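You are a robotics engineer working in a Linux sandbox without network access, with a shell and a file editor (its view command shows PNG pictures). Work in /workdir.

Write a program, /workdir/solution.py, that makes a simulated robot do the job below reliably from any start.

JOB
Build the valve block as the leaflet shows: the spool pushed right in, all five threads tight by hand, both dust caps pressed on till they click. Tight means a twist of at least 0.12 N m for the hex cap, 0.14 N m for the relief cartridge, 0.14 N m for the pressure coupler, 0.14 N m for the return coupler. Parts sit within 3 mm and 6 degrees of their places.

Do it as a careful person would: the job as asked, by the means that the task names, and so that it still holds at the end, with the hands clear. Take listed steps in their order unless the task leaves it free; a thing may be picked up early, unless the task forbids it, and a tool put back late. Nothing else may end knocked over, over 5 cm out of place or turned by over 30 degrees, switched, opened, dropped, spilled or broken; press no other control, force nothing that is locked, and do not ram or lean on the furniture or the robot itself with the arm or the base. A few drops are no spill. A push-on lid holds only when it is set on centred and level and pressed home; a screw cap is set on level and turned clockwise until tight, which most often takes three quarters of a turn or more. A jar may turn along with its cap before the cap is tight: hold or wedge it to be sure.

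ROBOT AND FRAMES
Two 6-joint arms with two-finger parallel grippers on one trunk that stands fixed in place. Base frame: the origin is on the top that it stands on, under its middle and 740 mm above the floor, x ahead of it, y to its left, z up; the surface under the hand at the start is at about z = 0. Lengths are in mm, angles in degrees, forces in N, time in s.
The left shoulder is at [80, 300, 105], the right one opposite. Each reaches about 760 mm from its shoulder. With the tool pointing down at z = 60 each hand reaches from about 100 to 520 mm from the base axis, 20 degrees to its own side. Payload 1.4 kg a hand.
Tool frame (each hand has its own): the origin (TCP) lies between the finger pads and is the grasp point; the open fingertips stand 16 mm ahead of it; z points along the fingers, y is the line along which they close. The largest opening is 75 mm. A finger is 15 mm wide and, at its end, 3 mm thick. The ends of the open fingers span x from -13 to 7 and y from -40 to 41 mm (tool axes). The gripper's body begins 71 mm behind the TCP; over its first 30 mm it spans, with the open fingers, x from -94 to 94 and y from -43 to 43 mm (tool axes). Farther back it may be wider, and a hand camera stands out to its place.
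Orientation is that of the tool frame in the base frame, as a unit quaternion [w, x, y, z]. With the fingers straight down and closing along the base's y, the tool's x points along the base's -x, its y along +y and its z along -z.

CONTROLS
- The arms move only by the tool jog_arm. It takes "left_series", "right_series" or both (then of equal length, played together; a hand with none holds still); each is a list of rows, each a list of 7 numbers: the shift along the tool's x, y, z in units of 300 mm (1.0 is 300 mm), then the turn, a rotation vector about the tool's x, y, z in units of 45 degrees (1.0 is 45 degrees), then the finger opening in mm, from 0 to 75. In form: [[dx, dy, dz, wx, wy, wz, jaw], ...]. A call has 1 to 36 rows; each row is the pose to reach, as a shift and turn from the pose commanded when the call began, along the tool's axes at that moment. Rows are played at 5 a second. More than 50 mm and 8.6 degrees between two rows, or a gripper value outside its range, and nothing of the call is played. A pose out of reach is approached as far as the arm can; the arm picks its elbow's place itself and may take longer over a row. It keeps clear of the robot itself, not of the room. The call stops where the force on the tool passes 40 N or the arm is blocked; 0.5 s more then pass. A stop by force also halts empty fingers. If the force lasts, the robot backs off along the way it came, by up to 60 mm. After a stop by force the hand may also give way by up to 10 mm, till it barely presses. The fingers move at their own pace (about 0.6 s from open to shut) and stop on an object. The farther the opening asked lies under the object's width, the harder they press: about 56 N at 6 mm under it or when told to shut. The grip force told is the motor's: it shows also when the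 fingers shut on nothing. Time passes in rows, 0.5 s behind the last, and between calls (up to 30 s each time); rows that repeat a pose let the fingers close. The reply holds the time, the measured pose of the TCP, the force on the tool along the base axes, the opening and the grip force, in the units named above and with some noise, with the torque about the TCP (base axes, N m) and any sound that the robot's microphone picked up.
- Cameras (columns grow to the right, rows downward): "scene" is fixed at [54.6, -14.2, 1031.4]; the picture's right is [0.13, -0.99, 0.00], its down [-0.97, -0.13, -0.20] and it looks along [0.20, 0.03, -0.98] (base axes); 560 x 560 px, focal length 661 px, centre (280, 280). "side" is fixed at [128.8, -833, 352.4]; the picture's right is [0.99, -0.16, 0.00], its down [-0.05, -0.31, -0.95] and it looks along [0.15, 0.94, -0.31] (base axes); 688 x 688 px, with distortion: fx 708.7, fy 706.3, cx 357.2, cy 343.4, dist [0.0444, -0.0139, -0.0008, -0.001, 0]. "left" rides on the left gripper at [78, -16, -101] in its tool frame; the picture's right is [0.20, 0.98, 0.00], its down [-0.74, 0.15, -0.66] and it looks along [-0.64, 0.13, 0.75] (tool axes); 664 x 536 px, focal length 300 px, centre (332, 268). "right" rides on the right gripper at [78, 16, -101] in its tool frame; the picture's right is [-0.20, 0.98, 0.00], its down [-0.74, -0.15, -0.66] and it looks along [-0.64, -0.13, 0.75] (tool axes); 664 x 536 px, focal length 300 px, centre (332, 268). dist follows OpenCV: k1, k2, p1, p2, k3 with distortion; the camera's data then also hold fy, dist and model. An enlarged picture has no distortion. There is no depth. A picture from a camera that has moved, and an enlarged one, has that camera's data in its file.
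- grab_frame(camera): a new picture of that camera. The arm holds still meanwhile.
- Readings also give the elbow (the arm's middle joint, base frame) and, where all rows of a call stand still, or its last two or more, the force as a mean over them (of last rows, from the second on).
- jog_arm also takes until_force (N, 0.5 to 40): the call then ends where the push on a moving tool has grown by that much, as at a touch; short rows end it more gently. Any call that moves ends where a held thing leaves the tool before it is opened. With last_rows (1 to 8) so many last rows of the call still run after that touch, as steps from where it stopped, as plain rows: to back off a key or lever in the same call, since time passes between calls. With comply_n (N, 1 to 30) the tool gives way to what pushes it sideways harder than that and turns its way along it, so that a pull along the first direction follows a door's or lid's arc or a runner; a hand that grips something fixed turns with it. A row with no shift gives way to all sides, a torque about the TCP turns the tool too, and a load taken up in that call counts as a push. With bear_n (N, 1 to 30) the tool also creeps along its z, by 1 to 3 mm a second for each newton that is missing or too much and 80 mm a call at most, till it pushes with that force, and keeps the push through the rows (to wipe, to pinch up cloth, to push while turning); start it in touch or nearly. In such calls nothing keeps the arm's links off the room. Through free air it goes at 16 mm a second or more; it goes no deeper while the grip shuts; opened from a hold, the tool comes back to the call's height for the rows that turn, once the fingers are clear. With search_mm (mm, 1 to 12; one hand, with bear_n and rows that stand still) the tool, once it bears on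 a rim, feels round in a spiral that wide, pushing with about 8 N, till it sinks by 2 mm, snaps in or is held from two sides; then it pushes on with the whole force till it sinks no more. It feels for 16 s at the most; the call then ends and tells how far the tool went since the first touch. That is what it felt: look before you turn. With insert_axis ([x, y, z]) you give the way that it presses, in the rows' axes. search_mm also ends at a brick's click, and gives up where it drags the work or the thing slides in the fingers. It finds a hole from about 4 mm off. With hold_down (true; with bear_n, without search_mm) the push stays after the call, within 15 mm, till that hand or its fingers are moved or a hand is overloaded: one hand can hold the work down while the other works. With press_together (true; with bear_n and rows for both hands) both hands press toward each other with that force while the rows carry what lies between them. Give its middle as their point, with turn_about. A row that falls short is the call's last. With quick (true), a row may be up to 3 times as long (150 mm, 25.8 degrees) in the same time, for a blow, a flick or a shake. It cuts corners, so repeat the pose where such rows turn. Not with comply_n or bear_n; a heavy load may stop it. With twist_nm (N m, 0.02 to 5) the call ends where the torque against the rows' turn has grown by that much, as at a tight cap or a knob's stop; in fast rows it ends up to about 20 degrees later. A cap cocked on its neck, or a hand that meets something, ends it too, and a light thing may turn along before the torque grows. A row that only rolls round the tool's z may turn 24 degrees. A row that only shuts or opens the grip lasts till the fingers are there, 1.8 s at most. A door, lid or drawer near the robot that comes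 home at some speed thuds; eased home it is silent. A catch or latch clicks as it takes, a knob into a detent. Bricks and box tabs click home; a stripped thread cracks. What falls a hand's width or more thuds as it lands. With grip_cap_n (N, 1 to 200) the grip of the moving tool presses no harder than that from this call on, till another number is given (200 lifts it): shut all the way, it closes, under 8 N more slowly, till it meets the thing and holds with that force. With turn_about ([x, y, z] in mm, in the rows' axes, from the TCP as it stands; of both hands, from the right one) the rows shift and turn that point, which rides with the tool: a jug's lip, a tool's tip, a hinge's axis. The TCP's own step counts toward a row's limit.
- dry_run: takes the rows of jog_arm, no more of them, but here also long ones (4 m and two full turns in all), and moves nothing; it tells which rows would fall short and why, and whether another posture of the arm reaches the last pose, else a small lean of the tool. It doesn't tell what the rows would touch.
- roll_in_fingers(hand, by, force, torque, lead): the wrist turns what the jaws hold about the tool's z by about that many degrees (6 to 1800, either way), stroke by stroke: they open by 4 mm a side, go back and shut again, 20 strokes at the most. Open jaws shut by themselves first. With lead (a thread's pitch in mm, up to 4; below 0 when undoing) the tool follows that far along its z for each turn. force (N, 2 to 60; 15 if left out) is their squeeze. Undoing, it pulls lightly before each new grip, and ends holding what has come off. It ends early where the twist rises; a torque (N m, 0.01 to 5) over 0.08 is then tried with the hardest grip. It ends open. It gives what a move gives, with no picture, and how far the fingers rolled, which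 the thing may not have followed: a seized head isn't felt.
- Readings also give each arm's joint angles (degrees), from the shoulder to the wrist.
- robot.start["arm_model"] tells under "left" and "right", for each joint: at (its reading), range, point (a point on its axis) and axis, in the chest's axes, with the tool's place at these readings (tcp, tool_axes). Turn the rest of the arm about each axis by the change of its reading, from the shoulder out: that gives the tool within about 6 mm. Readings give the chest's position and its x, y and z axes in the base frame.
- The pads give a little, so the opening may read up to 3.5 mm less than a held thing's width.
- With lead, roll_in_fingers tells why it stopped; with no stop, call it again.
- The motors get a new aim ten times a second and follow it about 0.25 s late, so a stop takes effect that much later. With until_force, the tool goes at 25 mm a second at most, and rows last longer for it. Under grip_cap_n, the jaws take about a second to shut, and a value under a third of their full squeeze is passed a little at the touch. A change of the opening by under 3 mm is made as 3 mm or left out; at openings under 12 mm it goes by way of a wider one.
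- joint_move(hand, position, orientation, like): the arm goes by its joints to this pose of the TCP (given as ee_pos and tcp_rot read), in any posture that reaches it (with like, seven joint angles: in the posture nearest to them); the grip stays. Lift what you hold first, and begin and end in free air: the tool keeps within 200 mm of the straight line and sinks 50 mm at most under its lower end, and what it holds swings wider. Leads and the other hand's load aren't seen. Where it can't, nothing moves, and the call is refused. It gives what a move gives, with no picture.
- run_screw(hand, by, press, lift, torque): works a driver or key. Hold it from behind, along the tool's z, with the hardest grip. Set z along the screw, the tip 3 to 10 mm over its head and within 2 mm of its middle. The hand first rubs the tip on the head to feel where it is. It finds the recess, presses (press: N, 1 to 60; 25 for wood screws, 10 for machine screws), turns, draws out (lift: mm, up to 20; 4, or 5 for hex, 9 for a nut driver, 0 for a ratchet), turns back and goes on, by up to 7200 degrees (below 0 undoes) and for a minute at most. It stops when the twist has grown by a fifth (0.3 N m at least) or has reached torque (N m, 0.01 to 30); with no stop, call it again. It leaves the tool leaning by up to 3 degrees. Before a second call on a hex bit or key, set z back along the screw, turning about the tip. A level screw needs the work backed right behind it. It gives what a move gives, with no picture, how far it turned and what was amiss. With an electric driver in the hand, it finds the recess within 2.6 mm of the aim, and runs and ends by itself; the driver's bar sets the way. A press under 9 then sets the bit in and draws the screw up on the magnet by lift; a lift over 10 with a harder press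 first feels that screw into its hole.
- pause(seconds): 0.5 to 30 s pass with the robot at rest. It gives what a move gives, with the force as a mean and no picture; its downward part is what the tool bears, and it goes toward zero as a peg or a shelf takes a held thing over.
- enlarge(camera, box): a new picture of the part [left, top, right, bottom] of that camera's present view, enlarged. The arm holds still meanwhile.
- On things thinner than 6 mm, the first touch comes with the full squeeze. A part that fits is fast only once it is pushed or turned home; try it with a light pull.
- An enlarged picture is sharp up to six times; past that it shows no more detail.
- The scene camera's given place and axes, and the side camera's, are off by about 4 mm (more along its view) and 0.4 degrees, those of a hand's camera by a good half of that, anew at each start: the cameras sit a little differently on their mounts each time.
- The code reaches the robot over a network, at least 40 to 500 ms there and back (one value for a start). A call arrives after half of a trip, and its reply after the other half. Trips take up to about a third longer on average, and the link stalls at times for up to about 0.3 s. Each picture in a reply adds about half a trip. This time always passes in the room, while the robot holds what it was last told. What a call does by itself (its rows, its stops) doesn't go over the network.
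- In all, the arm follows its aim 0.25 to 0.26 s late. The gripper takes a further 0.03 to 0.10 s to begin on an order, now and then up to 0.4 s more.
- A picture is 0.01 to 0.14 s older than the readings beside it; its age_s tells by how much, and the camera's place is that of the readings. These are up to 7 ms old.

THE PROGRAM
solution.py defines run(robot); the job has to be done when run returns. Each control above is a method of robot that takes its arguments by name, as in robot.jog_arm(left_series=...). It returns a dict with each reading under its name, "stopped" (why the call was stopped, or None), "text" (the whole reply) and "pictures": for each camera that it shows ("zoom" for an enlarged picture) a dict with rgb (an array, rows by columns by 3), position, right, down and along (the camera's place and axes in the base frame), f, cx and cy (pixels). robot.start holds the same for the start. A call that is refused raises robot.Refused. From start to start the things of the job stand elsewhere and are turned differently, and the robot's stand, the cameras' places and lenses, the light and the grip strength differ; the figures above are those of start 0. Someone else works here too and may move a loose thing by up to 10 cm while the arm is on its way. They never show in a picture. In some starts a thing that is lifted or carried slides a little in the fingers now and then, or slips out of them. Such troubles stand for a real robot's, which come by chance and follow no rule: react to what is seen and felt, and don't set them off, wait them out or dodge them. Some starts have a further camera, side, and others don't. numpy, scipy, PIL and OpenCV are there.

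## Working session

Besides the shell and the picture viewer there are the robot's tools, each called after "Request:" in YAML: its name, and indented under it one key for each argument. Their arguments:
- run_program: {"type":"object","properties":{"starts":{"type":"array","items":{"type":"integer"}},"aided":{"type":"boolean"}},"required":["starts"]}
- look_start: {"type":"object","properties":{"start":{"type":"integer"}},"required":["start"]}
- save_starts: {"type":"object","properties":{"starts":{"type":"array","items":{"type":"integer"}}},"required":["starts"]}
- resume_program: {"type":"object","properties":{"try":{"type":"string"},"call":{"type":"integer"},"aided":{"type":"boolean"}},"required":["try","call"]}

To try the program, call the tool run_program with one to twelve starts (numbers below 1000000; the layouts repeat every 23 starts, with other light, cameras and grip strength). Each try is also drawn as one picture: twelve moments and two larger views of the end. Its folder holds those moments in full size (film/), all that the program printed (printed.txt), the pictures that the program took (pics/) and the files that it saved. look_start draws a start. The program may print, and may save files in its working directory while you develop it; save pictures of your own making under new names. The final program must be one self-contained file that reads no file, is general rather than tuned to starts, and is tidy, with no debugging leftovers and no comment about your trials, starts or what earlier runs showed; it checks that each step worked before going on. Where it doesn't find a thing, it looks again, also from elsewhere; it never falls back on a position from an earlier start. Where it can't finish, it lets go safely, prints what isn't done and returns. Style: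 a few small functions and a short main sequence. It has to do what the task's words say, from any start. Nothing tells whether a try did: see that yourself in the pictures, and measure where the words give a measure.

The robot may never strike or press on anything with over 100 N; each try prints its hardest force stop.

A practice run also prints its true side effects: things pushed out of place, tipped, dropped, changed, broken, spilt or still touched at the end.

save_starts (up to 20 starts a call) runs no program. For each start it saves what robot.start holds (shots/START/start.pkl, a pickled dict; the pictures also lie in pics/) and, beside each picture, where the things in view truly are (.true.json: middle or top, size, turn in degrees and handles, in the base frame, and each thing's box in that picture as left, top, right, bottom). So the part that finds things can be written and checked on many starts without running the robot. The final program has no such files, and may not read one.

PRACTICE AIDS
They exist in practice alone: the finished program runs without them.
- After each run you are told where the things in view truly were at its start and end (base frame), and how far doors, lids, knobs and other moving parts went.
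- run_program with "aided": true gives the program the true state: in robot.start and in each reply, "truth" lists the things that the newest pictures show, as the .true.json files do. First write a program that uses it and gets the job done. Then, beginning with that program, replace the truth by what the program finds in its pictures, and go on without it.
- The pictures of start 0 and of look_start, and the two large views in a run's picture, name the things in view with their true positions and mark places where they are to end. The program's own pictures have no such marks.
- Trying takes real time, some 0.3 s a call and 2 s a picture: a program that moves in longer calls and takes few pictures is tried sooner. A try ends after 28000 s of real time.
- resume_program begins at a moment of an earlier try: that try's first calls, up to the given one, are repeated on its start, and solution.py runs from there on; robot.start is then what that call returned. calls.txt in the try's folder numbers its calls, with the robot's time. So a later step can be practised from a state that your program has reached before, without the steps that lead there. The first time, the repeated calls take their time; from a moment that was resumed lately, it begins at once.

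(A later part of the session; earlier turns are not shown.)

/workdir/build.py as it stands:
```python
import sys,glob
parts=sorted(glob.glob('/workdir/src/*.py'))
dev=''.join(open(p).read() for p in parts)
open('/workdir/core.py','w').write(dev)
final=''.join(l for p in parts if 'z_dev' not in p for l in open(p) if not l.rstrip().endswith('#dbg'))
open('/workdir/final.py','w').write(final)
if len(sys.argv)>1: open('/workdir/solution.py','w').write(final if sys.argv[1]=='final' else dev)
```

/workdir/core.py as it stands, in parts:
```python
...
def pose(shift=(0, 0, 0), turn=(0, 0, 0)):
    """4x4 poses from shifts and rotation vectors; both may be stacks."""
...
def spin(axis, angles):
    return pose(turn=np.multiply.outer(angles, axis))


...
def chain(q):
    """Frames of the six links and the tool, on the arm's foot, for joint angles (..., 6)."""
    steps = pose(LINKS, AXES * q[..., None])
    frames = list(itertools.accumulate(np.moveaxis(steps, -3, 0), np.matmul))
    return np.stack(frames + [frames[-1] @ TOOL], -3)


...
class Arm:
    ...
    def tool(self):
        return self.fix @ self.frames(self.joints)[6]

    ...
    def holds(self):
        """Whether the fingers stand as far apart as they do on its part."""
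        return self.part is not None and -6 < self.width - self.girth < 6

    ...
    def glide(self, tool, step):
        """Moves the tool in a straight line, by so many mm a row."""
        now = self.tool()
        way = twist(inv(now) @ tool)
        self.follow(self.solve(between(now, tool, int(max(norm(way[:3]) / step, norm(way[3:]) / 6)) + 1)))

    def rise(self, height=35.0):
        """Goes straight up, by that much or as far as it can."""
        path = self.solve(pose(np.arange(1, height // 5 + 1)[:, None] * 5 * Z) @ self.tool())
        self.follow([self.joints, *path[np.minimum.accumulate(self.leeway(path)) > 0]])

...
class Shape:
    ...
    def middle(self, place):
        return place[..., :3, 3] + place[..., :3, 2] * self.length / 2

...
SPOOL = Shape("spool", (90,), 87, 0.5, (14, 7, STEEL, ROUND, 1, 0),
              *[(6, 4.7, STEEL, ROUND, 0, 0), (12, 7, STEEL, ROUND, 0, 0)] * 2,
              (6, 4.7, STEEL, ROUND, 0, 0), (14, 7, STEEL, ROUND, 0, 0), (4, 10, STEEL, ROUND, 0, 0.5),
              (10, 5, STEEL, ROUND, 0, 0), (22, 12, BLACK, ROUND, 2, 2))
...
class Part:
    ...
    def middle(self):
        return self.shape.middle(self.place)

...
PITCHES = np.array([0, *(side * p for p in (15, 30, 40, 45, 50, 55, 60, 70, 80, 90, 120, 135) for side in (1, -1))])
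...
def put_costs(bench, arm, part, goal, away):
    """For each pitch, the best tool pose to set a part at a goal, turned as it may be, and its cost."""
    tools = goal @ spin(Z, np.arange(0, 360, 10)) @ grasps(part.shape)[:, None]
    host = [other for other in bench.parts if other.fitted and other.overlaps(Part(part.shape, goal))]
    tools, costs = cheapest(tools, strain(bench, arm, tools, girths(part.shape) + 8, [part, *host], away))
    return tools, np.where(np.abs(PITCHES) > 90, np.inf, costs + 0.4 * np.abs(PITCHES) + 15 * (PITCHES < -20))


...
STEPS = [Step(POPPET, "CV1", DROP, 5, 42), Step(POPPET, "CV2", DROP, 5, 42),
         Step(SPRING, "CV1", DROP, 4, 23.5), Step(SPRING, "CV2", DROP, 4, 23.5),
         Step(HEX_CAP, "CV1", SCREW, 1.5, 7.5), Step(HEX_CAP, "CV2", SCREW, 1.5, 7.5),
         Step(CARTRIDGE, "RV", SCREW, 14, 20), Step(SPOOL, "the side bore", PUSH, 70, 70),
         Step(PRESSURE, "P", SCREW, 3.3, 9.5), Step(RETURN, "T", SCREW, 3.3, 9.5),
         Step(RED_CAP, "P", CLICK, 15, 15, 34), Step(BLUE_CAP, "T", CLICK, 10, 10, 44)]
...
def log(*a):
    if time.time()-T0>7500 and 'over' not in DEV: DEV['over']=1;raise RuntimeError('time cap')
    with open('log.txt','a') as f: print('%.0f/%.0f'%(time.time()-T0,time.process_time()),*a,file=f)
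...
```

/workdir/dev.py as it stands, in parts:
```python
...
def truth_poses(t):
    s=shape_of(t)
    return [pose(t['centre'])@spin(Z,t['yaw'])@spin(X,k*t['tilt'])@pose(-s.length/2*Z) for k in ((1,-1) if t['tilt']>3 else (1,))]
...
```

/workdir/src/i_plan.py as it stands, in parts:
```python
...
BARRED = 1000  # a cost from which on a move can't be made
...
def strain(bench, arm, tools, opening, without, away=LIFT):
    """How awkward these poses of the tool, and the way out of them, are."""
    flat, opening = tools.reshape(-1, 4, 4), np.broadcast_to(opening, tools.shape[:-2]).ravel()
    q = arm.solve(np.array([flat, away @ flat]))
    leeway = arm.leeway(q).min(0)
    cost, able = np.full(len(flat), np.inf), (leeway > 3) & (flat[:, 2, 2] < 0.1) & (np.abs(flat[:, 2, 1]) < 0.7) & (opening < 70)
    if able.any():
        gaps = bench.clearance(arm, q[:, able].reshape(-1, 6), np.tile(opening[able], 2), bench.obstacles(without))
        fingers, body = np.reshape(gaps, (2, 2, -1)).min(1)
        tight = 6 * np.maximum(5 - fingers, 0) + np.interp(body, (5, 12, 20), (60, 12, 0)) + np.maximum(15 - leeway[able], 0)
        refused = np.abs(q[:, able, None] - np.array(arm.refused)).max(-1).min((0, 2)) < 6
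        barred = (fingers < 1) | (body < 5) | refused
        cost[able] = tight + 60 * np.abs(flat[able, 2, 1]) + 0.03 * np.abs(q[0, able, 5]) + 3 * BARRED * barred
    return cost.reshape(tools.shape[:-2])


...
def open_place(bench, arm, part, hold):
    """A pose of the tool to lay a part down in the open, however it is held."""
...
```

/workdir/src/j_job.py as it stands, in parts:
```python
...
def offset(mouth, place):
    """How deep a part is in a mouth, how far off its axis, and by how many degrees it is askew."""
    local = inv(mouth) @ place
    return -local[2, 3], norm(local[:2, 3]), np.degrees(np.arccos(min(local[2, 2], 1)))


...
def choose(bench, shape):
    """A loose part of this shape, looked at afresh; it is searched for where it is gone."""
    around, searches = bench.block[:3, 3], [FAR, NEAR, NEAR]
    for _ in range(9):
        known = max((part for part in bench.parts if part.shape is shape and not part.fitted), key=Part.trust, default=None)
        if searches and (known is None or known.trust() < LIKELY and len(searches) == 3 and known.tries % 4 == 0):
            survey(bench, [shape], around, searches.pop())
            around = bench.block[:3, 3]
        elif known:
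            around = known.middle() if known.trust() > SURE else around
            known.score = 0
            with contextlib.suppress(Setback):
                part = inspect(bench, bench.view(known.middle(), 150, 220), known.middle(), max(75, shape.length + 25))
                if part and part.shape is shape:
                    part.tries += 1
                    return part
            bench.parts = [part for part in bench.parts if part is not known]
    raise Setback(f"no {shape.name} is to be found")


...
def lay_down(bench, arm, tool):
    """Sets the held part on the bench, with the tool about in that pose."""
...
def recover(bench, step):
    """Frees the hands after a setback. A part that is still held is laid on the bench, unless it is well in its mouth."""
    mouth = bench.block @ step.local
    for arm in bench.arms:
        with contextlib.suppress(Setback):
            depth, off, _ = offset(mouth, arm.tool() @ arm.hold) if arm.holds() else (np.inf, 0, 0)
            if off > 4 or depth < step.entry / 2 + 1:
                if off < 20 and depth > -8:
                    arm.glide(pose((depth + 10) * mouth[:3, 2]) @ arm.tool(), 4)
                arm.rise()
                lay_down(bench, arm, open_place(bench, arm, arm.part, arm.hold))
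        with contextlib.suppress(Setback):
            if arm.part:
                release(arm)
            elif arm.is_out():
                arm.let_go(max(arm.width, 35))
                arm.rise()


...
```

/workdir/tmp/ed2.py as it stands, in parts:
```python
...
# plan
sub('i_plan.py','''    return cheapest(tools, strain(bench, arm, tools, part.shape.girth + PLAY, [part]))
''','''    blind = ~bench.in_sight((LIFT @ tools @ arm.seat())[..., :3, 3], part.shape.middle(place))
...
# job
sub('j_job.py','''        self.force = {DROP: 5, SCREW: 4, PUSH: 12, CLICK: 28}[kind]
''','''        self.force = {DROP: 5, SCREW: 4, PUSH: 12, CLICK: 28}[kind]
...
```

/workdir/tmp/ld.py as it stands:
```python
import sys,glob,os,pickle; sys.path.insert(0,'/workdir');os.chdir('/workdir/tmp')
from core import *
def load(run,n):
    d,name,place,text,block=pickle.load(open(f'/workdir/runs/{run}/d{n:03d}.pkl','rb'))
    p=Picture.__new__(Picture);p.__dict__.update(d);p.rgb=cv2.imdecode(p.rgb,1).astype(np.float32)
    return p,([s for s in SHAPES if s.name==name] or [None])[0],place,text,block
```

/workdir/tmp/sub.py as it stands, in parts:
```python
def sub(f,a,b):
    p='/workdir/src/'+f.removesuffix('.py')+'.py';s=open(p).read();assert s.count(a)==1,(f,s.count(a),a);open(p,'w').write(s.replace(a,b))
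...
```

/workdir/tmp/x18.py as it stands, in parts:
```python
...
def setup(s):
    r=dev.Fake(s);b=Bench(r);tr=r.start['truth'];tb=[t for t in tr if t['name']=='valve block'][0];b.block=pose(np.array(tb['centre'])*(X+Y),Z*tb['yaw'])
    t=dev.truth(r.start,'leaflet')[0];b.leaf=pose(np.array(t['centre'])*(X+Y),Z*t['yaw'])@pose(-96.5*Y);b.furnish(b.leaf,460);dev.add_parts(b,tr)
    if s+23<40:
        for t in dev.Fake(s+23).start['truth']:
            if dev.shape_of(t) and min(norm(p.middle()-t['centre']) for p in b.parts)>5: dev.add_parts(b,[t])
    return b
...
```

```bash
cd /workdir; sed -n 1,60p src/f_block.py; sed -n 340,420p runs/029_start221/log.txt | cut -c1-170; sed -n 1,12p runs/029_start222/log.txt | cut -c1-200
```

```text
# ---------------------------------------------------------------- seeing the block

def block_edges(eye):
    """Edges on the block that face the eye: points, tangents (brighter on their right), channel, chamfer's foot."""
    edges = []
    angles = np.linspace(0, 2 * np.pi, 40, endpoint=False)
    ring = np.c_[np.cos(angles), np.sin(angles), 0 * angles]
    for x, y, radius in PORTS.values():
        edges.append((ring * radius + (x, y, BLOCK[2]), ring, 0, -0.8 * (ring + Z)))
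    for channel, (port, radius) in enumerate(RINGS.items(), 1):
        middle = (*PORTS[port][:2], BLOCK[2])
        edges += [(ring * (radius + side * 1.25) + middle, -side * ring, channel, 0 * ring) for side in (-1, 1)]
    for out, along in ((X, Y), (-X, Y), (Y, X), (-Y, X)):
        points = (out / 2 + np.linspace(-0.46, 0.46, 40)[:, None] * along + Z) * BLOCK - 0.5 * out
        edges.append((points, np.tile(-out, (40, 1)), 0, np.tile(0.5 * (out - Z), (40, 1))))
    edges = [(points, np.cross(Z, normals), channel, feet) for points, normals, channel, feet in edges]
    if unit(eye - BORE[:3, 3])[0] > 0.6:
        turn = BORE[:3, :3].T
        edges += [(carry(BORE, 8.3 * ring), np.cross(Z, ring) @ turn, 0, -0.8 * (ring + Z) @ turn)] * 2
    points, tangents, channels, feet = zip(*edges)
    return np.vstack(points), np.vstack(tangents), np.repeat(channels, 40), np.vstack(feet)


def block_channels(rgb):
    """Brightness, redness and blueness."""
    return np.stack([rgb.min(-1), rgb[..., 0] - rgb[..., 1], rgb[..., 2] - rgb[..., 0]], -1)


def fit_block(picture, block, spread):
    """Fits the block's pose to a picture, from a guess that is good to about spread (mm, degrees).

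    Returns the pose, the information on its twist, and the share of the edges in view that were met."""
    points, tangents, channels, feet = block_edges((inv(block) @ picture.camera)[:3, 3])
    image = block_channels(blur(picture.rgb, 0.7))
    prior, guess = np.repeat(spread, 3) ** -2.0, block @ pose(BLOCK * Z)
    top, points = guess, points - BLOCK * Z
    scale = picture.focal[0] / norm(top[:3, 3] - picture.camera[:3, 3])
    for reach in np.maximum(np.geomspace(min(2.5 * spread[0], 6) * scale, 0.8 * scale, 7), 2):
        pixels, across = crosswise(picture, carry(top, points), tangents @ top[:3, :3].T)
        steps = np.arange(-reach - 1, reach + 1.1, 0.5)
        values = sample(image, pixels[:, None] + steps[:, None] * across[:, None])[np.arange(len(points)), :, channels]
        place, height = peak(values[:, 2:] - values[:, :-2])
        miss = steps[1] + place / 2
        to_foot = ((picture.project(carry(top, points + feet)) - pixels) * across).sum(1)
        miss = np.where(np.abs(miss - to_foot) < np.abs(miss), miss - to_foot, miss)
        in_view = picture.shows(pixels, reach) & ~picture.hides(carry(top, points))
        slopes, noise, step = pull(picture, top, points, across), max(reach / 6, 0.3), np.zeros(6)
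        for _ in range(5):
            weights = in_view * (height > 4) / (noise ** 2 + (miss - slopes @ step) ** 2) / 10
            info = slopes.T * weights @ slopes
            step = np.linalg.solve(info + np.diag(prior), slopes.T @ (weights * miss) - prior * twist(inv(guess) @ top))
        top = top @ pose(step[:3], step[3:])
    met = in_view & (height > 4) & (np.abs(miss - slopes @ step) < 2 * noise)
    return top @ pose(-BLOCK * Z), info, met.sum() / max(in_view.sum(), 150)


def spot_block(picture, around, span, turns):
    """Searches a square of the bench for the block's top. Returns its match (0 to 1) and pose."""
    cell = 2.0
    axis = np.arange(-span, span + 1, cell)
1564/230 == spring at CV2
1576/233     rivals [('spri', 0, 0.39, 1.36), ('spri', 29, 0.2, 0.56), ('spri', 29, 0.19, 0.53)]
1576/233      #109 spring 1.36
1577/234   direct left 18.72423104738819
1577/234   move left 19 True pitch 0.0
1577/234   play 13.523804890967625 13.6 [4.9 4.9 4.9 4.9]
1590/234      #110 pre 0.80
1590/234   pre 0.8 [-0.9  1.6 -1.3]
1595/235     settle [2.5 1.6 1.2 1.3 0.6]
1596/235   grip 12.9 13.523804890967625
1600/235      #111 hand 0.63
1600/235   in hand 0.63 [-1.9  0.  -3.1] 0.8 12.9
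1608/235      #112 block 0.79
1608/235   register 0.79 [0.8 0.8 0.5]
1609/235      #113 hand 0.69
1609/235   in hand 0.69 [-0.5  0.1 -0.6] 3.0 12.9
1609/235   set_in -12.5 2.5
1614/235     settle [1.  0.9 0.6]
1614/235    lower -4.0 [-0.  -0.6  3.5 -0.2 -0. ]
1620/235     settle [1.1 1.2 1.2 1.5 1.4]
1620/235    lower -1.0 [-1.4 -0.1  0.3 -0.2  0.2]
1624/235     settle [1.7 1.2 1.4 0.5]
1624/235    lower 2.0 [ 0.4  0.1 -2.   0.2 -0.1]
1634/235     settle [1.3 1.  1.1 0.8 0.9 0.8 0.8]
1634/235    lower 5.0 [ 0.3  0.3 -3.2  0.2 -0.2]
1638/235    feed F 0 stride 2 sway 0 [ 0.2  0.2 -2.9  0.2 -0.1] [-0.6, 0.0, 3.3]
1644/235    feed F 1 stride 1.5 sway 2 [ 0.9 -0.5 -2.9 -0.1 -0.4] [-1.9, 2.0, 0.5]
1651/235    feed F 2 stride 1.5 sway 4 [ 0.3  0.8 -2.8  0.3 -0.3] [-0.8, -1.5, 2.0]
1658/235    feed F 3 stride 1.5 sway 5 [ 0.4  0.9 -3.2  0.3 -0.4] [-0.5, 0.3, 3.9]
1662/236      #114 block 0.76
1662/236   register 0.76 [ 0.2 -1.3  0.5]
1664/236      #115 hand 0.70
1664/236   in hand 0.7 [ 1.  -0.1  0.2] 1.9 12.9
1664/236   set_in 1.9 0.9
1668/236     settle [0.5]
1668/236    lower -4.0 [-0.4 -0.3  4.1 -0.1  0.2]
1679/236     settle [1.3 1.1 0.9 0.9 1.9 2.  1.1 1. ]
1679/236    lower -1.0 [ 0.1 -0.4  0.6 -0.2  0.1]
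1682/236     settle [1.1 0.7 0.6]
1682/236    lower 2.0 [-0.  -0.  -0.6 -0.1 -0.1]
1688/236     settle [1.8 1.7 1.6 1.5]
1688/236    lower 5.0 [ 0.3  0.1 -1.2 -0.  -0.3]
1689/236    gauge 0.5012027351652009 [ 0.3  0.4 -0.9]
1693/236     settle [0.4]
1693/236    lower -4.0 [-0.1  0.3  3.9 -0.1  0. ]
1699/236     settle [1.2 1.1 1.2 0.9 0.4]
1699/236    lower -1.0 [-0.4 -0.1  0.7 -0.1 -0.1]
1700/236     settle [1.2 0.4]
1700/236    lower 2.0 [ 0.3  0.  -1.3 -0.1 -0.1]
1707/236     settle [1.5 1.3 1.2 1.2 1.2]
1707/236    lower 5.0 [ 0.5  0.3 -2.5 -0.  -0.3]
1711/236    feed F 0 stride 2 sway 0 [ 0.7  0.2 -2.2 -0.  -0.2] [-0.1, -0.4, 3.9]
1717/236    feed F 1 stride 1.5 sway 2 [ 0.1  0.5 -2.1  0.2 -0.3] [-1.5, 0.4, 0.4]
1724/236    feed F 2 stride 1.5 sway 4 [ 0.   0.9 -2.3  0.3 -0.3] [-0.5, 0.5, 2.4]
1731/236    feed F 3 stride 1.5 sway 5 [ 0.1  1.  -2.6  0.4 -0.3] [-2.6, 2.2, 2.5]
1735/236      #116 block 0.78
1735/236   register 0.78 [-0.5  0.1  0.1]
1737/237      #117 hand 0.70
1737/237   in hand 0.7 [ 0.  -0.1 -0.2] 1.0 12.9
1737/237   set_in 1.7 0.3
1742/237     settle [1.  0.4]
1742/237    lower -4.0 [ 0.1 -0.4  4.   0.  -0. ]
1747/237     settle [1.3 0.9 1.  0.9 1.1]
1747/237    lower -1.0 [1.  0.1 0.3 0.  0. ]
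1748/237     settle [1.4 0.4]
1748/237    lower 2.0 [-0.2 -0.2 -1.3 -0.1  0.1]
1756/237     settle [1.5 1.3 1.2 1.1 1.1]
1756/237    lower 5.0 [-0.1 -0.3 -2.5  0.2 -0.2]
1760/237    feed F 0 stride 2 sway 0 [-0.6 -0.8 -2.  -0.2 -0.1] [0.6, -1.6, 3.8]
1767/237    feed F 1 stride 1.5 sway 2 [-0.9  0.4 -2.1  0.1  0.2] [-3.0, 2.1, 0.9]
1774/237    feed F 2 stride 1.5 sway 4 [ 0.2  0.5 -2.1  0.1 -0.1] [-0.3, -1.3, 3.2]
1781/237    feed F 3 stride 1.5 sway 5 [ 0.8 -0.4 -2.3 -0.  -0.5] [-0.9, 0.5, 3.7]
1785/237      #118 block 0.77
1785/237   register 0.77 [-0.1 -0.1  0.1]
1787/237      #119 hand 0.70
1787/237   in hand 0.7 [ 0.1 -0.  -0.1] 0.1 12.9
1787/237   set_in 1.3 2.0
1796/237     settle [1.1 0.8 0.8 0.9 0.5]
1796/237    lower -4.0 [ 0.4  0.3  4.5  0.  -0.1]
1803/237     settle [1.5 1.2 0.8 1.3 0.9 0.2]
1803/237    lower -1.0 [ 0.2 -0.   1.3 -0.  -0.3]
26/6      #1 block 0.84
26/6 block scene 0.85 0.84 [520.   27.1  -2.1   0.5   0.2   0.1]
35/7   calibrate left 0.8 [ 3.3 -6.2  7.5 -1.9 -1.3  1.8]
41/7   calibrate left 0.87 [ 0.3 -2.  -1.3 -0.  -0.4 -0.1]
49/8   calibrate left 0.81 [-1.1 -1.1 -0.1 -0.  -0.1  0. ]
56/8   calibrate left 0.81 [-0.2 -0.1 -0.5 -0.1  0.1 -0.1]
64/9   calibrate left 0.82 [ 0.  -0.2  0.7  0.   0.2  0. ]
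70/9   calibrate left 0.82 [ 0.8  0.9  0.9  0.1 -0.1  0.3]
77/9   calibrate left 0.8 [-1.4 -1.9 -0.2 -0.2  0.1 -0.2]
82/10   calibrate left 0.77 [ 0.1 -0.2  1.5  0.2  0.  -0. ]
100/12   calibrate right 0.76 [-4.7 -2.8 -3.2 -0.1  0.3  0.6]
105/12   calibrate right 0.73 [ 0.1  1.9 -0.4 -0.1 -0.2 -0.3]
```

```bash
cd /workdir; sed -n 488,538p runs/029_start221/log.txt | cut -c1-170; tmp/S 029_start221 4 315 110 111 113 115 121 127 130 131
```

```text
1976/239     settle [1.2 0.3]
1976/239    lower -1.0 [-0.1 -0.   0.4  0.   0. ]
1978/239     settle [1.  0.4]
1978/239    lower 2.0 [-0.3 -0.1 -2.2 -0.   0.1]
1983/239     settle [1.2 1.  1.  1. ]
1983/239    lower 5.0 [-0.4  0.1 -2.7  0.1  0.1]
1986/239    feed F 0 stride 2 sway 0 [ 1.   0.  -2.4 -0.1 -0.1] [1.6, -2.5, 5.7]
1993/239    feed F 1 stride 1.5 sway 2 [ 0.3 -0.2 -2.6  0.2 -0.4] [-2.2, -0.2, 1.6]
1999/239    feed F 2 stride 1.5 sway 4 [-0.4  0.9 -2.6  0.5 -0.1] [-1.5, 0.6, 2.1]
2007/239    feed F 3 stride 1.5 sway 5 [ 0.8 -0.1 -2.8  0.2 -0.4] [-1.3, -0.5, 2.6]
2009/239 !! setback the spring at CV2 doesn't go in
2022/241      #126 hand 0.68
2022/241   in hand 0.68 [-0.5  0.2 -0.5] 4.1 12.9
2044/244     rivals [('spri', 3, 0.4, 1.46), ('spri', 27, 0.22, 0.64), ('spri', 29, 0.22, 0.56)]
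2044/244      #127 spring 1.46
2046/245   direct left 18.98558511054724
2046/245   move left 19 True pitch 0.0
2046/245   play 13.59040655043109 13.6 [5.1 5.1 5.1 5.1]
2054/246      #128 pre 0.79
2054/246   pre 0.79 [-0.1 -1.1  0.5]
2058/246     settle [2.1 2.3 0.6]
2060/246   grip 12.7 13.59040655043109
2065/246      #129 hand 0.70
2065/246   in hand 0.7 [-0.9 -0.1 -0.1] 1.5 12.7
2075/247      #130 block 0.79
2075/247   register 0.79 [1.  0.8 1.1]
2077/247      #131 hand 0.70
2077/247   in hand 0.7 [ 0.2 -0.2  0.4] 3.8 12.7
2077/247   set_in -8.9 1.6
2082/247     settle [1.  0.5]
2082/247    lower -4.0 [-0.5 -0.2  4.4 -0.1  0.2]
2089/247     settle [1.5 0.9 1.3 0.9 1.3 0.6]
2089/247    lower -1.0 [-0.2  0.5  1.7  0.3 -0.1]
2092/247     settle [1.6 0.8 0.2]
2092/247    lower 2.0 [ 0.1 -0.1 -2.4  0.1  0.1]
2093/247     settle [1.1 0.5]
2093/247    lower 5.0 [-0.  -0.4 -5.5  0.1  0.1]
2097/247      #132 block 0.78
2097/247   register 0.78 [ 0.5 -0.9  0.2]
2099/247      #133 hand 0.70
2099/247   in hand 0.7 [ 0.3 -0.  -0.2] 0.8 12.7
2099/247   set_in 4.8 0.5
2113/248      #134 block 0.90
2113/248   register 0.9 [0.3 0.8 0.3]
2115/249      #135 port 0.34
2115/249   look_in [0.34, 0.15] [12.   1.   1.1] 
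2123/250      #136 block 0.78
2123/250   register 0.78 [ 1.2  0.7 -0.2]
2125/250      #137 down 1.00
2125/250   inside 1.0 
2125/250 == hex cap at CV1
```

View /workdir/tmp/o.png

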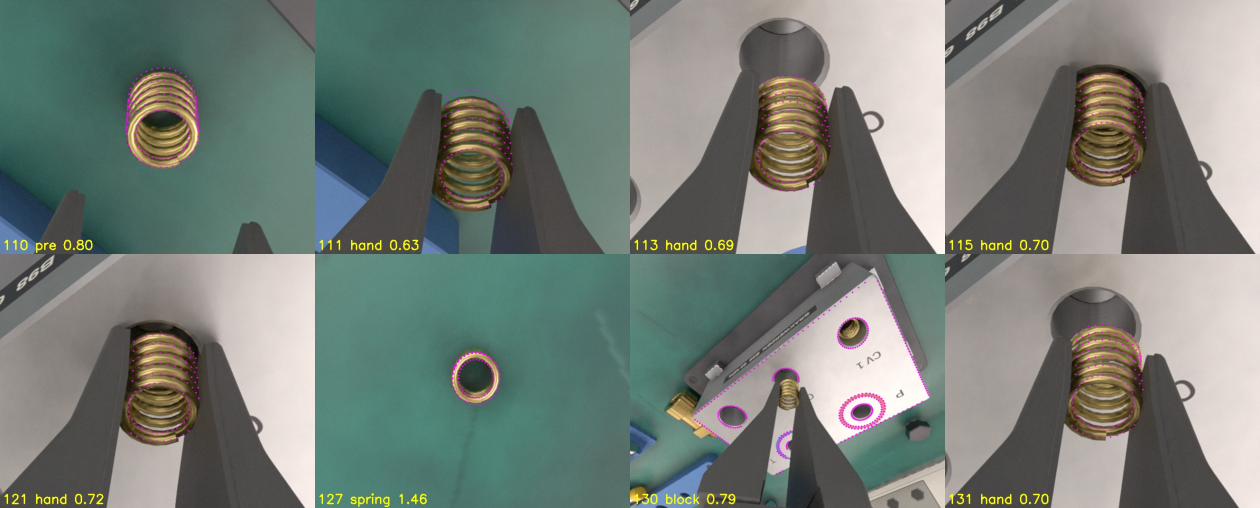

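```bash
cd /workdir; cat tmp/x18.py; cat > tmp/y1.py <<'E'
from x18 import *
import core
b=setup(15)
print([ (p.shape.name,p.middle().round()) for p in b.parts])
print([a.limits for a in b.arms][0])
st=STEPS[7];p=[p for p in b.parts if p.shape is SPOOL][0]
p.place=max(dev.truth_poses(p.truth),key=lambda P:P[:3,2]@b.block[:3,0]+P[:3,2]@b.block[:3,1]*0.1)
print(p.place.round(2),p.truth)
mouth=b.block@st.local;goal,hover=mouth@pose(-st.entry*Z),pose((st.entry+8)*mouth[:3,2])
for arm in b.arms:
    for away in (pose(15*Z)@hover,hover,np.eye(4)):
        t,c=put_costs(b,arm,p,goal,away)
        print(arm.name,dict(zip(PITCHES,c.round())))
E
cd tmp; python3 y1.py
```

```text
from ld import *
import dev,core,time
core.log=lambda *a:None
def setup(s):
    r=dev.Fake(s);b=Bench(r);tr=r.start['truth'];tb=[t for t in tr if t['name']=='valve block'][0];b.block=pose(np.array(tb['centre'])*(X+Y),Z*tb['yaw'])
    t=dev.truth(r.start,'leaflet')[0];b.leaf=pose(np.array(t['centre'])*(X+Y),Z*t['yaw'])@pose(-96.5*Y);b.furnish(b.leaf,460);dev.add_parts(b,tr)
    if s+23<40:
        for t in dev.Fake(s+23).start['truth']:
            if dev.shape_of(t) and min(norm(p.middle()-t['centre']) for p in b.parts)>5: dev.add_parts(b,[t])
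    return b
if __name__=='__main__':
  for s in range(23):
    b=setup(s);print(s,twist(b.block)[[0,1,5]],'leaf',twist(inv(b.block)@b.leaf)[[0,1,5]],[a.foot[:2,3] for a in b.arms][0],len(b.parts),'far',max(min(norm(p.middle()-a.foot[:3,3]) for a in b.arms) for p in b.parts).round(),'near',min(min(norm(p.middle()-a.foot[:3,3]) for a in b.arms) for p in b.parts).round())
  print(b.arms[0].limits)
[('poppet', array([177., -35.,   9.])), ('spring', array([590., -81.,   8.])), ('poppet', array([402.,   7.,   9.])), ('spring', array([334., 143.,   8.])), ('spool', array([768., -25.,  23.])), ('hex cap', array([277., 163.,  10.])), ('hex cap', array([372., 186.,  10.])), ('relief cartridge', array([ 531., -142.,   13.])), ('pressure coupler', array([ 758., -194.,   12.])), ('return coupler', array([489., 143.,  14.])), ('red dust cap', array([ 321., -137.,    9.])), ('blue dust cap', array([136.,  43.,  11.]))]
[[-173.  -88.    2.  -88.  -88. -118.]
 [ 148.  118.  175.   88.   88.  118.]]
[[  0.   0.   1. 715.]
 [ -1.   0.   0. -25.]
 [  0.  -1.   0.  23.]
 [  0.   0.   0.   1.]] {'name': 'control spool', 'centre': [768.0, -25.0, 23.0], 'size': [24.0, 24.0, 106.0], 'yaw': -90.0, 'tilt': 90, 'foot_top_z': [10.0, 36.0], 'box': [382, 278, 402, 313]}
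left {np.int64(0): np.float64(inf), np.int64(15): np.float64(inf), np.int64(-15): np.float64(inf), np.int64(30): np.float64(inf), np.int64(-30): np.float64(inf), np.int64(40): np.float64(inf), np.int64(-40): np.float64(inf), np.int64(45): np.float64(inf), np.int64(-45): np.float64(inf), np.int64(50): np.float64(inf), np.int64(-50): np.float64(inf), np.int64(55): np.float64(inf), np.int64(-55): np.float64(inf), np.int64(60): np.float64(inf), np.int64(-60): np.float64(inf), np.int64(70): np.float64(inf), np.int64(-70): np.float64(inf), np.int64(80): np.float64(inf), np.int64(-80): np.float64(inf), np.int64(90): np.float64(inf), np.int64(-90): np.float64(inf), np.int64(120): np.float64(inf), np.int64(-120): np.float64(inf), np.int64(135): np.float64(inf), np.int64(-135): np.float64(inf)}
left {np.int64(0): np.float64(inf), np.int64(15): np.float64(inf), np.int64(-15): np.float64(inf), np.int64(30): np.float64(inf), np.int64(-30): np.float64(inf), np.int64(40): np.float64(inf), np.int64(-40): np.float64(inf), np.int64(45): np.float64(inf), np.int64(-45): np.float64(inf), np.int64(50): np.float64(inf), np.int64(-50): np.float64(inf), np.int64(55): np.float64(inf), np.int64(-55): np.float64(inf), np.int64(60): np.float64(inf), np.int64(-60): np.float64(inf), np.int64(70): np.float64(inf), np.int64(-70): np.float64(inf), np.int64(80): np.float64(inf), np.int64(-80): np.float64(inf), np.int64(90): np.float64(inf), np.int64(-90): np.float64(inf), np.int64(120): np.float64(inf), np.int64(-120): np.float64(inf), np.int64(135): np.float64(inf), np.int64(-135): np.float64(inf)}
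left {np.int64(0): np.float64(inf), np.int64(15): np.float64(inf), np.int64(-15): np.float64(inf), np.int64(30): np.float64(inf), np.int64(-30): np.float64(inf), np.int64(40): np.float64(inf), np.int64(-40): np.float64(inf), np.int64(45): np.float64(inf), np.int64(-45): np.float64(inf), np.int64(50): np.float64(inf), np.int64(-50): np.float64(inf), np.int64(55): np.float64(inf), np.int64(-55): np.float64(inf), np.int64(60): np.float64(inf), np.int64(-60): np.float64(inf), np.int64(70): np.float64(inf), np.int64(-70): np.float64(inf), np.int64(80): np.float64(inf), np.int64(-80): np.float64(inf), np.int64(90): np.float64(inf), np.int64(-90): np.float64(inf), np.int64(120): np.float64(inf), np.int64(-120): np.float64(inf), np.int64(135): np.float64(inf), np.int64(-135): np.float64(inf)}
right {np.int64(0): np.float64(inf), np.int64(15): np.float64(inf), np.int64(-15): np.float64(inf), np.int64(30): np.float64(inf), np.int64(-30): np.float64(inf), np.int64(40): np.float64(inf), np.int64(-40): np.float64(inf), np.int64(45): np.float64(inf), np.int64(-45): np.float64(inf), np.int64(50): np.float64(inf), np.int64(-50): np.float64(inf), np.int64(55): np.float64(inf), np.int64(-55): np.float64(inf), np.int64(60): np.float64(inf), np.int64(-60): np.float64(inf), np.int64(70): np.float64(inf), np.int64(-70): np.float64(inf), np.int64(80): np.float64(inf), np.int64(-80): np.float64(inf), np.int64(90): np.float64(inf), np.int64(-90): np.float64(inf), np.int64(120): np.float64(inf), np.int64(-120): np.float64(inf), np.int64(135): np.float64(inf), np.int64(-135): np.float64(inf)}
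right {np.int64(0): np.float64(inf), np.int64(15): np.float64(inf), np.int64(-15): np.float64(inf), np.int64(30): np.float64(inf), np.int64(-30): np.float64(inf), np.int64(40): np.float64(inf), np.int64(-40): np.float64(inf), np.int64(45): np.float64(inf), np.int64(-45): np.float64(inf), np.int64(50): np.float64(inf), np.int64(-50): np.float64(inf), np.int64(55): np.float64(inf), np.int64(-55): np.float64(inf), np.int64(60): np.float64(inf), np.int64(-60): np.float64(inf), np.int64(70): np.float64(inf), np.int64(-70): np.float64(inf), np.int64(80): np.float64(inf), np.int64(-80): np.float64(inf), np.int64(90): np.float64(inf), np.int64(-90): np.float64(inf), np.int64(120): np.float64(inf), np.int64(-120): np.float64(inf), np.int64(135): np.float64(inf), np.int64(-135): np.float64(inf)}
right {np.int64(0): np.float64(inf), np.int64(15): np.float64(inf), np.int64(-15): np.float64(inf), np.int64(30): np.float64(inf), np.int64(-30): np.float64(inf), np.int64(40): np.float64(inf), np.int64(-40): np.float64(inf), np.int64(45): np.float64(inf), np.int64(-45): np.float64(inf), np.int64(50): np.float64(inf), np.int64(-50): np.float64(inf), np.int64(55): np.float64(inf), np.int64(-55): np.float64(inf), np.int64(60): np.float64(inf), np.int64(-60): np.float64(inf), np.int64(70): np.float64(inf), np.int64(-70): np.float64(inf), np.int64(80): np.float64(inf), np.int64(-80): np.float64(inf), np.int64(90): np.float64(inf), np.int64(-90): np.float64(inf), np.int64(120): np.float64(inf), np.int64(-120): np.float64(inf), np.int64(135): np.float64(inf), np.int64(-135): np.float64(inf)}
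```

```bash
cd /workdir/tmp; cat > y2.py <<'E'
from ld import *
import re,glob
np.set_printoptions(precision=1,suppress=True,linewidth=200)
rows=[]
for f in sorted(glob.glob('../runs/02[3-9]_start*/log.txt')):
    for l in open(f):
        if '!! lag' in l:
            v=[np.array(x.split(),float) for x in re.findall(r'\[([^\]]*)\]',l)]
            if len(v)<3 or len(v[0])!=6: continue
            d=v[0]-v[1]
            if np.abs(d[:5]).max()>2.5:
                a,b=chain(v[0])[6],chain(v[1])[6]
                r=spin(Z,-v[0][0])[:3,:3]
                print(f[8:20],l.split()[0],v[0],d,'pos',r@(b[:3,3]-a[:3,3]),v[2][1:4])
E
python3 y2.py | head -70
```

```text
023_start127 3243/251 [ 90.4 -24.8 151.2  16.1   4.5   3.4] [-0.1  0.9  2.  -2.8  0.1 -0.5] pos [ 1.3  1.1 10.3] [0. 0. 0.]
023_start131 2897/279 [ 52.5  60.7  30.6  79.9 -54.3  98.7] [ 0.1  1.4 -3.1  3.3 -1.6 -0.2] pos [ 3.2 -2.7 -5.3] [-0.3 -0.1 -0.1]
023_start131 2961/282 [ 51.6  63.   26.   82.8 -54.2  98. ] [-0.1  1.4 -2.3  8.3  0.2 -0.1] pos [14.6  1.2  6.8] [0. 0. 0.]
023_start131 2966/282 [ 51.6  63.4  24.2  75.9 -54.4  98. ] [-0.1  1.4 -1.   3.5 -0.1 -0.1] pos [ 5.   0.8 10.5] [0. 0. 0.]
023_start136 3425/280 [ 81.9 -31.9 149.7  50.4 -16.2 -49.9] [ 0.   1.1  2.5 -3.4  0.2  0.2] pos [ 0.   0.5 12.9] [0. 0. 0.]
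023_start136 3448/284 [ 58.2 -19.1 146.9  57.3 -38.6 -72.1] [ 0.3  1.3  1.7 -2.9 -0.5  0.1] pos [ 0.2 -2.1  9.5] [0. 0. 0.]
023_start136 4060/385 [-87.5 -12.8 142.   56.8   1.7 -10.9] [-0.9  3.5  7.5 -9.9  0.1 -0.6] pos [ 5.4  2.7 40.1] [0. 0. 0.]
023_start136 5941/854 [94.2 34.9 74.8 48.4  9.5 28.9] [ 6.5  2.4  0.6 -1.9  0.6 -0.6] pos [ -6.9 -51.4  20.4] [0. 0. 0.]
023_start136 7351/1278 [-13.7  -8.6 111.8  -4.1  -0.6  35.5] [-110.4  -34.3   19.9  -34.5  -19.6    3.9] pos [-599.   428.4 -234.9] [0. 0. 0.]
023_start136 7384/1286 [  4.4 -27.7  85.3 -49.2  42.6  60.4] [ 4.8  0.9 -0.1 -4.7 -0.3 -6.6] pos [-3.3 -9.7 -1.7] [0. 0. 0.]
024_start131 125/15 [ 55.6  53.9  23.8  84.2 -40.7 -25.4] [-0.2  0.4  0.6  7.9 -0.6  0.2] pos [30.   0.2 11.4] [0. 0. 0.]
026_start136 299/58 [98.  23.2 95.  26.8 23.2 32.6] [-0.3 -3.1 -4.4  6.2  0.2 -0.3] pos [ -1.7   3.2 -39.8] [0. 0. 0.]
028_start205 3466/469 [ 48.9  59.1  31.   73.7 -29.3 -60.4] [-0.1  1.5 -3.   1.5 -0.7  0.1] pos [-2.  -1.1 -1.1] [-0.3 -0.1 -0.2]
028_start205 4605/545 [ 52.    6.4 136.5  69.7   5.   -8.9] [ 0.4  2.3  1.  -3.  -0.5 -0.3] pos [-0.9 -1.8 11.8] [0. 0. 0.]
028_start211 2747/280 [-71.4  64.5  25.6  51.4  14.8  22.6] [ 0.  -1.2  5.6 -2.7 -0.1  0.1] pos [ 3.2 -0.4 17.2] [0. 0. 0.]
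029_start213 52/8 [-50.2  54.5  25.   71.1  42.8  15.4] [ 0.1 -1.1  2.6 -0.9  0.5  0.5] pos [ 2.2 -0.1  1.9] [0. 0. 0.]
029_start221 3180/327 [  5.7 -42.5 154.8  55.9  12.5  36.1] [ 0.   1.2  4.7 -5.5  0.2 -0.1] pos [ 0.2  0.6 22.1] [0. 0. 0.]
029_start222 1891/205 [-33.8  56.9  26.8  69.1   2.7   4.3] [-0.3 -1.6  3.3 -1.8 -0.3  0.1] pos [0.9 1.9 0.7] [-0.1 -0.1 -0.1]
029_start222 1894/205 [-33.9  56.2  27.1  68.7   2.7   4.3] [-0.3 -1.4  3.2 -2.  -0.2  0. ] pos [-0.2  2.3  1.7] [-0.1 -0.1 -0.1]
029_start222 2512/221 [ 13.9  62.5  31.9  67.5 -53.  112.2] [ 0.2  2.  -3.1  2.   0.3 -0.3] pos [-1.1 -1.7  5.1] [0. 0. 0.]
029_start222 2529/226 [ 26.1  55.7  29.8  58.6 -21.  -28.1] [ 0.3  2.1 -2.9  0.9  0.3 -0.2] pos [-4.1 -2.1  4.9] [0. 0. 0.]
029_start222 2544/226 [35.1 54.7 34.5 56.2 21.9 28.2] [ 0.1  2.3 -2.8  1.8  0.3  0.6] pos [-1.1 -0.5  8.6] [0. 0. 0.]
029_start222 2783/227 [35.1 54.1 36.7 54.6 21.9 28.3] [ 0.2  2.3 -3.5  2.5  0.3  0.7] pos [-0.7 -1.6  5.5] [0. 0. 0.]
029_start222 2796/227 [35.1 54.  36.8 54.5 21.9 28.3] [ 0.2  1.9 -2.7  1.8  0.5  0.9] pos [-1.1 -1.2  5.1] [0. 0. 0.]
029_start222 3085/308 [ -14.3   73.8   20.    35.2   18.5 -103.6] [ 0.   2.2 -3.8  2.1  0.   0. ] pos [-0.8 -0.   4.3] [0. 0. 0.]
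029_start222 3588/472 [ 17.2  61.4  28.6  43.9  -1.  104.2] [-0.2  1.7 -2.7  1.8  0.   0. ] pos [-0.8  2.4  5.1] [0. 0. 0.]
029_start222 4106/649 [21.9 68.6 19.4 44.7 14.4 93.4] [ 0.   2.7 -4.2  2.3  0.   0. ] pos [-0.8  0.   7.7] [0. 0. 0.]
029_start222 4153/673 [18.5 63.5 28.3 41.5  5.4 95.2] [-0.2  1.9 -2.9  2.  -0.2  0. ] pos [-0.3  1.8  6.6] [0. 0. 0.]
029_start223 2979/326 [ 52.5  61.1  30.1  80.5 -54.5  98.4] [ 0.1  0.9 -1.3  4.3 -1.2  0.5] pos [ 7.9 -2.2  0.7] [-0.3 -0.1 -0. ]
029_start223 2992/326 [ 51.5  64.2  28.5  80.2 -54.7  97.1] [-0.2  1.9 -4.   4.4 -1.4 -0.5] pos [ 3.4  0.3 -4.1] [-0.3 -0.1 -0. ]
029_start223 2995/326 [ 51.5  64.7  28.2  80.4 -55.   97.1] [-0.1  0.5 -0.1  6.4 -0.9  0.3] pos [14.2  0.   4.7] [-0.3 -0.1 -0. ]
029_start223 2998/326 [ 52.2  63.1  29.7  80.4 -53.9  97.8] [ 0.3 -1.3 -0.6  4.2 -0.2  0. ] pos [ 10.4  -3.  -13.2] [-0.3 -0.1 -0. ]
029_start223 3001/326 [ 52.3  63.1  28.8  80.4 -53.6  97.2] [ 0.2  0.1 -0.9  5.4 -0.3 -0.2] pos [12.2 -2.2 -1.5] [-0.3 -0.1 -0. ]
029_start223 3004/326 [ 52.3  63.9  28.6  80.4 -53.6  97.2] [ 0.2  0.2 -0.7  5.2 -0.3 -0.2] pos [11.9 -2.2  0.2] [-0.3 -0.1 -0. ]
029_start223 3007/326 [ 51.5  64.   29.5  80.4 -54.6  97.2] [-0.3  0.1 -0.2  5.5 -1.2  0.2] pos [12.   1.5 -0.9] [-0.3 -0.1 -0. ]
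029_start223 3010/326 [ 51.5  63.2  28.8  80.4 -54.9  97.8] [-0.2 -1.2  0.5  5.3 -1.4  0.1] pos [13.8  0.4 -9.5] [-0.3 -0.1 -0. ]
029_start223 3013/326 [ 52.3  62.6  29.6  80.4 -54.9  97.8] [ 0.3 -1.1 -0.4  4.6 -1.2 -0.3] pos [ 12.3  -4.1 -12.8] [-0.3 -0.1 -0. ]
029_start223 3015/326 [ 52.3  64.1  28.6  80.4 -54.9  97.2] [ 0.3  0.1  0.   6.  -1.2  0.1] pos [15.2 -4.1  0.6] [-0.3 -0.1 -0. ]
029_start223 3019/327 [ 52.1  64.7  26.3  81.7 -54.7  96.5] [ 0.1 -0.4 -0.2  8.3 -1.  -0.1] pos [20.  -2.  -2.8] [-0.3 -0.1 -0. ]
029_start223 3024/327 [ 51.9  68.4  19.2  77.4 -54.4  96.5] [ 0.2  3.8 -6.8  7.2  0.4  0. ] pos [ 5.9 -1.5  7.6] [-0.3 -0.1 -0.1]
029_start223 3031/327 [ 51.5  68.3  21.7  73.9 -56.   96.5] [ 0.   2.9 -4.8  2.9  0.3 -0.2] pos [-1.3  0.3  5.7] [0. 0. 0.]
029_start223 3054/332 [-45.4 -15.6  68.5  81.7   0.4  -0.4] [-5.1 -0.8  1.2 -0.6 -5.3 -1.9] pos [1.4 8.3 2.1] [0. 0. 0.]
```

```bash
cd /workdir; cp -r src src_bak_1000; cd tmp; cat > y3.py <<'E'
from sub import sub
sub('i_plan.py','''        refused = np.abs(q[:, able, None] - np.array(arm.refused)).max(-1).min((0, 2)) < 6
        barred = (fingers < 1) | (body < 5) | refused
        cost[able] = tight + 60 * np.abs(flat[able, 2, 1]) + 0.03 * np.abs(q[0, able, 5]) + 3 * BARRED * barred
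''','''        stretched = 3 * np.maximum(42 - q[:, able, 2].min(0), 0)
        refused = np.abs(q[:, able, None] - np.array(arm.refused)).max(-1).min((0, 2)) < 6
        barred = (fingers < 1) | (body < 5) | refused
        cost[able] = tight + stretched + 60 * np.abs(flat[able, 2, 1]) + 0.03 * np.abs(q[0, able, 5]) + 3 * BARRED * barred
''')
sub('j_job.py','''        with contextlib.suppress(Setback):
            depth, off, _ = offset(mouth, arm.tool() @ arm.hold) if arm.holds() else (np.inf, 0, 0)
            if off > 4 or depth < step.entry / 2 + 1:
                if off < 20 and depth > -8:
                    arm.glide(pose((depth + 10) * mouth[:3, 2]) @ arm.tool(), 4)
                arm.rise()
                lay_down(bench, arm, open_place(bench, arm, arm.part, arm.hold))
''','''        depth, off, _ = offset(mouth, arm.tool() @ arm.hold) if arm.holds() else (np.inf, 0, 0)
        if off > 4 or depth < step.entry / 2 + 1:
            with contextlib.suppress(Setback):
                if off < 20 and depth > -8:
                    arm.glide(pose((depth + 10) * mouth[:3, 2]) @ arm.tool(), 4)
                arm.rise()
            for _ in range(2):
                with contextlib.suppress(Setback):
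                    if arm.holds():
                        lay_down(bench, arm, open_place(bench, arm, arm.part, arm.hold))
''')
E
cat sub.py; python3 y3.py; cd ..; python3 build.py dev; diff -r src src_bak_1000; nproc; grep -h "heard" runs/02[89]*/log.txt | sed 's/.*\[//' | sort | uniq -c
```

```text
def sub(f,a,b):
    p='/workdir/src/'+f.removesuffix('.py')+'.py';s=open(p).read();assert s.count(a)==1,(f,s.count(a),a);open(p,'w').write(s.replace(a,b))
def between(f,a,b,new):
    p='/workdir/src/'+f.removesuffix('.py')+'.py';s=open(p).read();i=s.index(a);j=s.index(b,i) if b else len(s);open(p,'w').write(s[:i]+new+s[j:])
diff -r src/i_plan.py src_bak_1000/i_plan.py
37d36
<         stretched = 3 * np.maximum(42 - q[:, able, 2].min(0), 0)
40c39
<         cost[able] = tight + stretched + 60 * np.abs(flat[able, 2, 1]) + 0.03 * np.abs(q[0, able, 5]) + 3 * BARRED * barred
---
>         cost[able] = tight + 60 * np.abs(flat[able, 2, 1]) + 0.03 * np.abs(q[0, able, 5]) + 3 * BARRED * barred
diff -r src/j_job.py src_bak_1000/j_job.py
324,326c324,326
<         depth, off, _ = offset(mouth, arm.tool() @ arm.hold) if arm.holds() else (np.inf, 0, 0)
<         if off > 4 or depth < step.entry / 2 + 1:
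<             with contextlib.suppress(Setback):
---
>         with contextlib.suppress(Setback):
>             depth, off, _ = offset(mouth, arm.tool() @ arm.hold) if arm.holds() else (np.inf, 0, 0)
>             if off > 4 or depth < step.entry / 2 + 1:
330,333c330
<             for _ in range(2):
<                 with contextlib.suppress(Setback):
<                     if arm.holds():
<                         lay_down(bench, arm, open_place(bench, arm, arm.part, arm.hold))
---
>                 lay_down(bench, arm, open_place(bench, arm, arm.part, arm.hold))
2
     46 'heard: snap']
```

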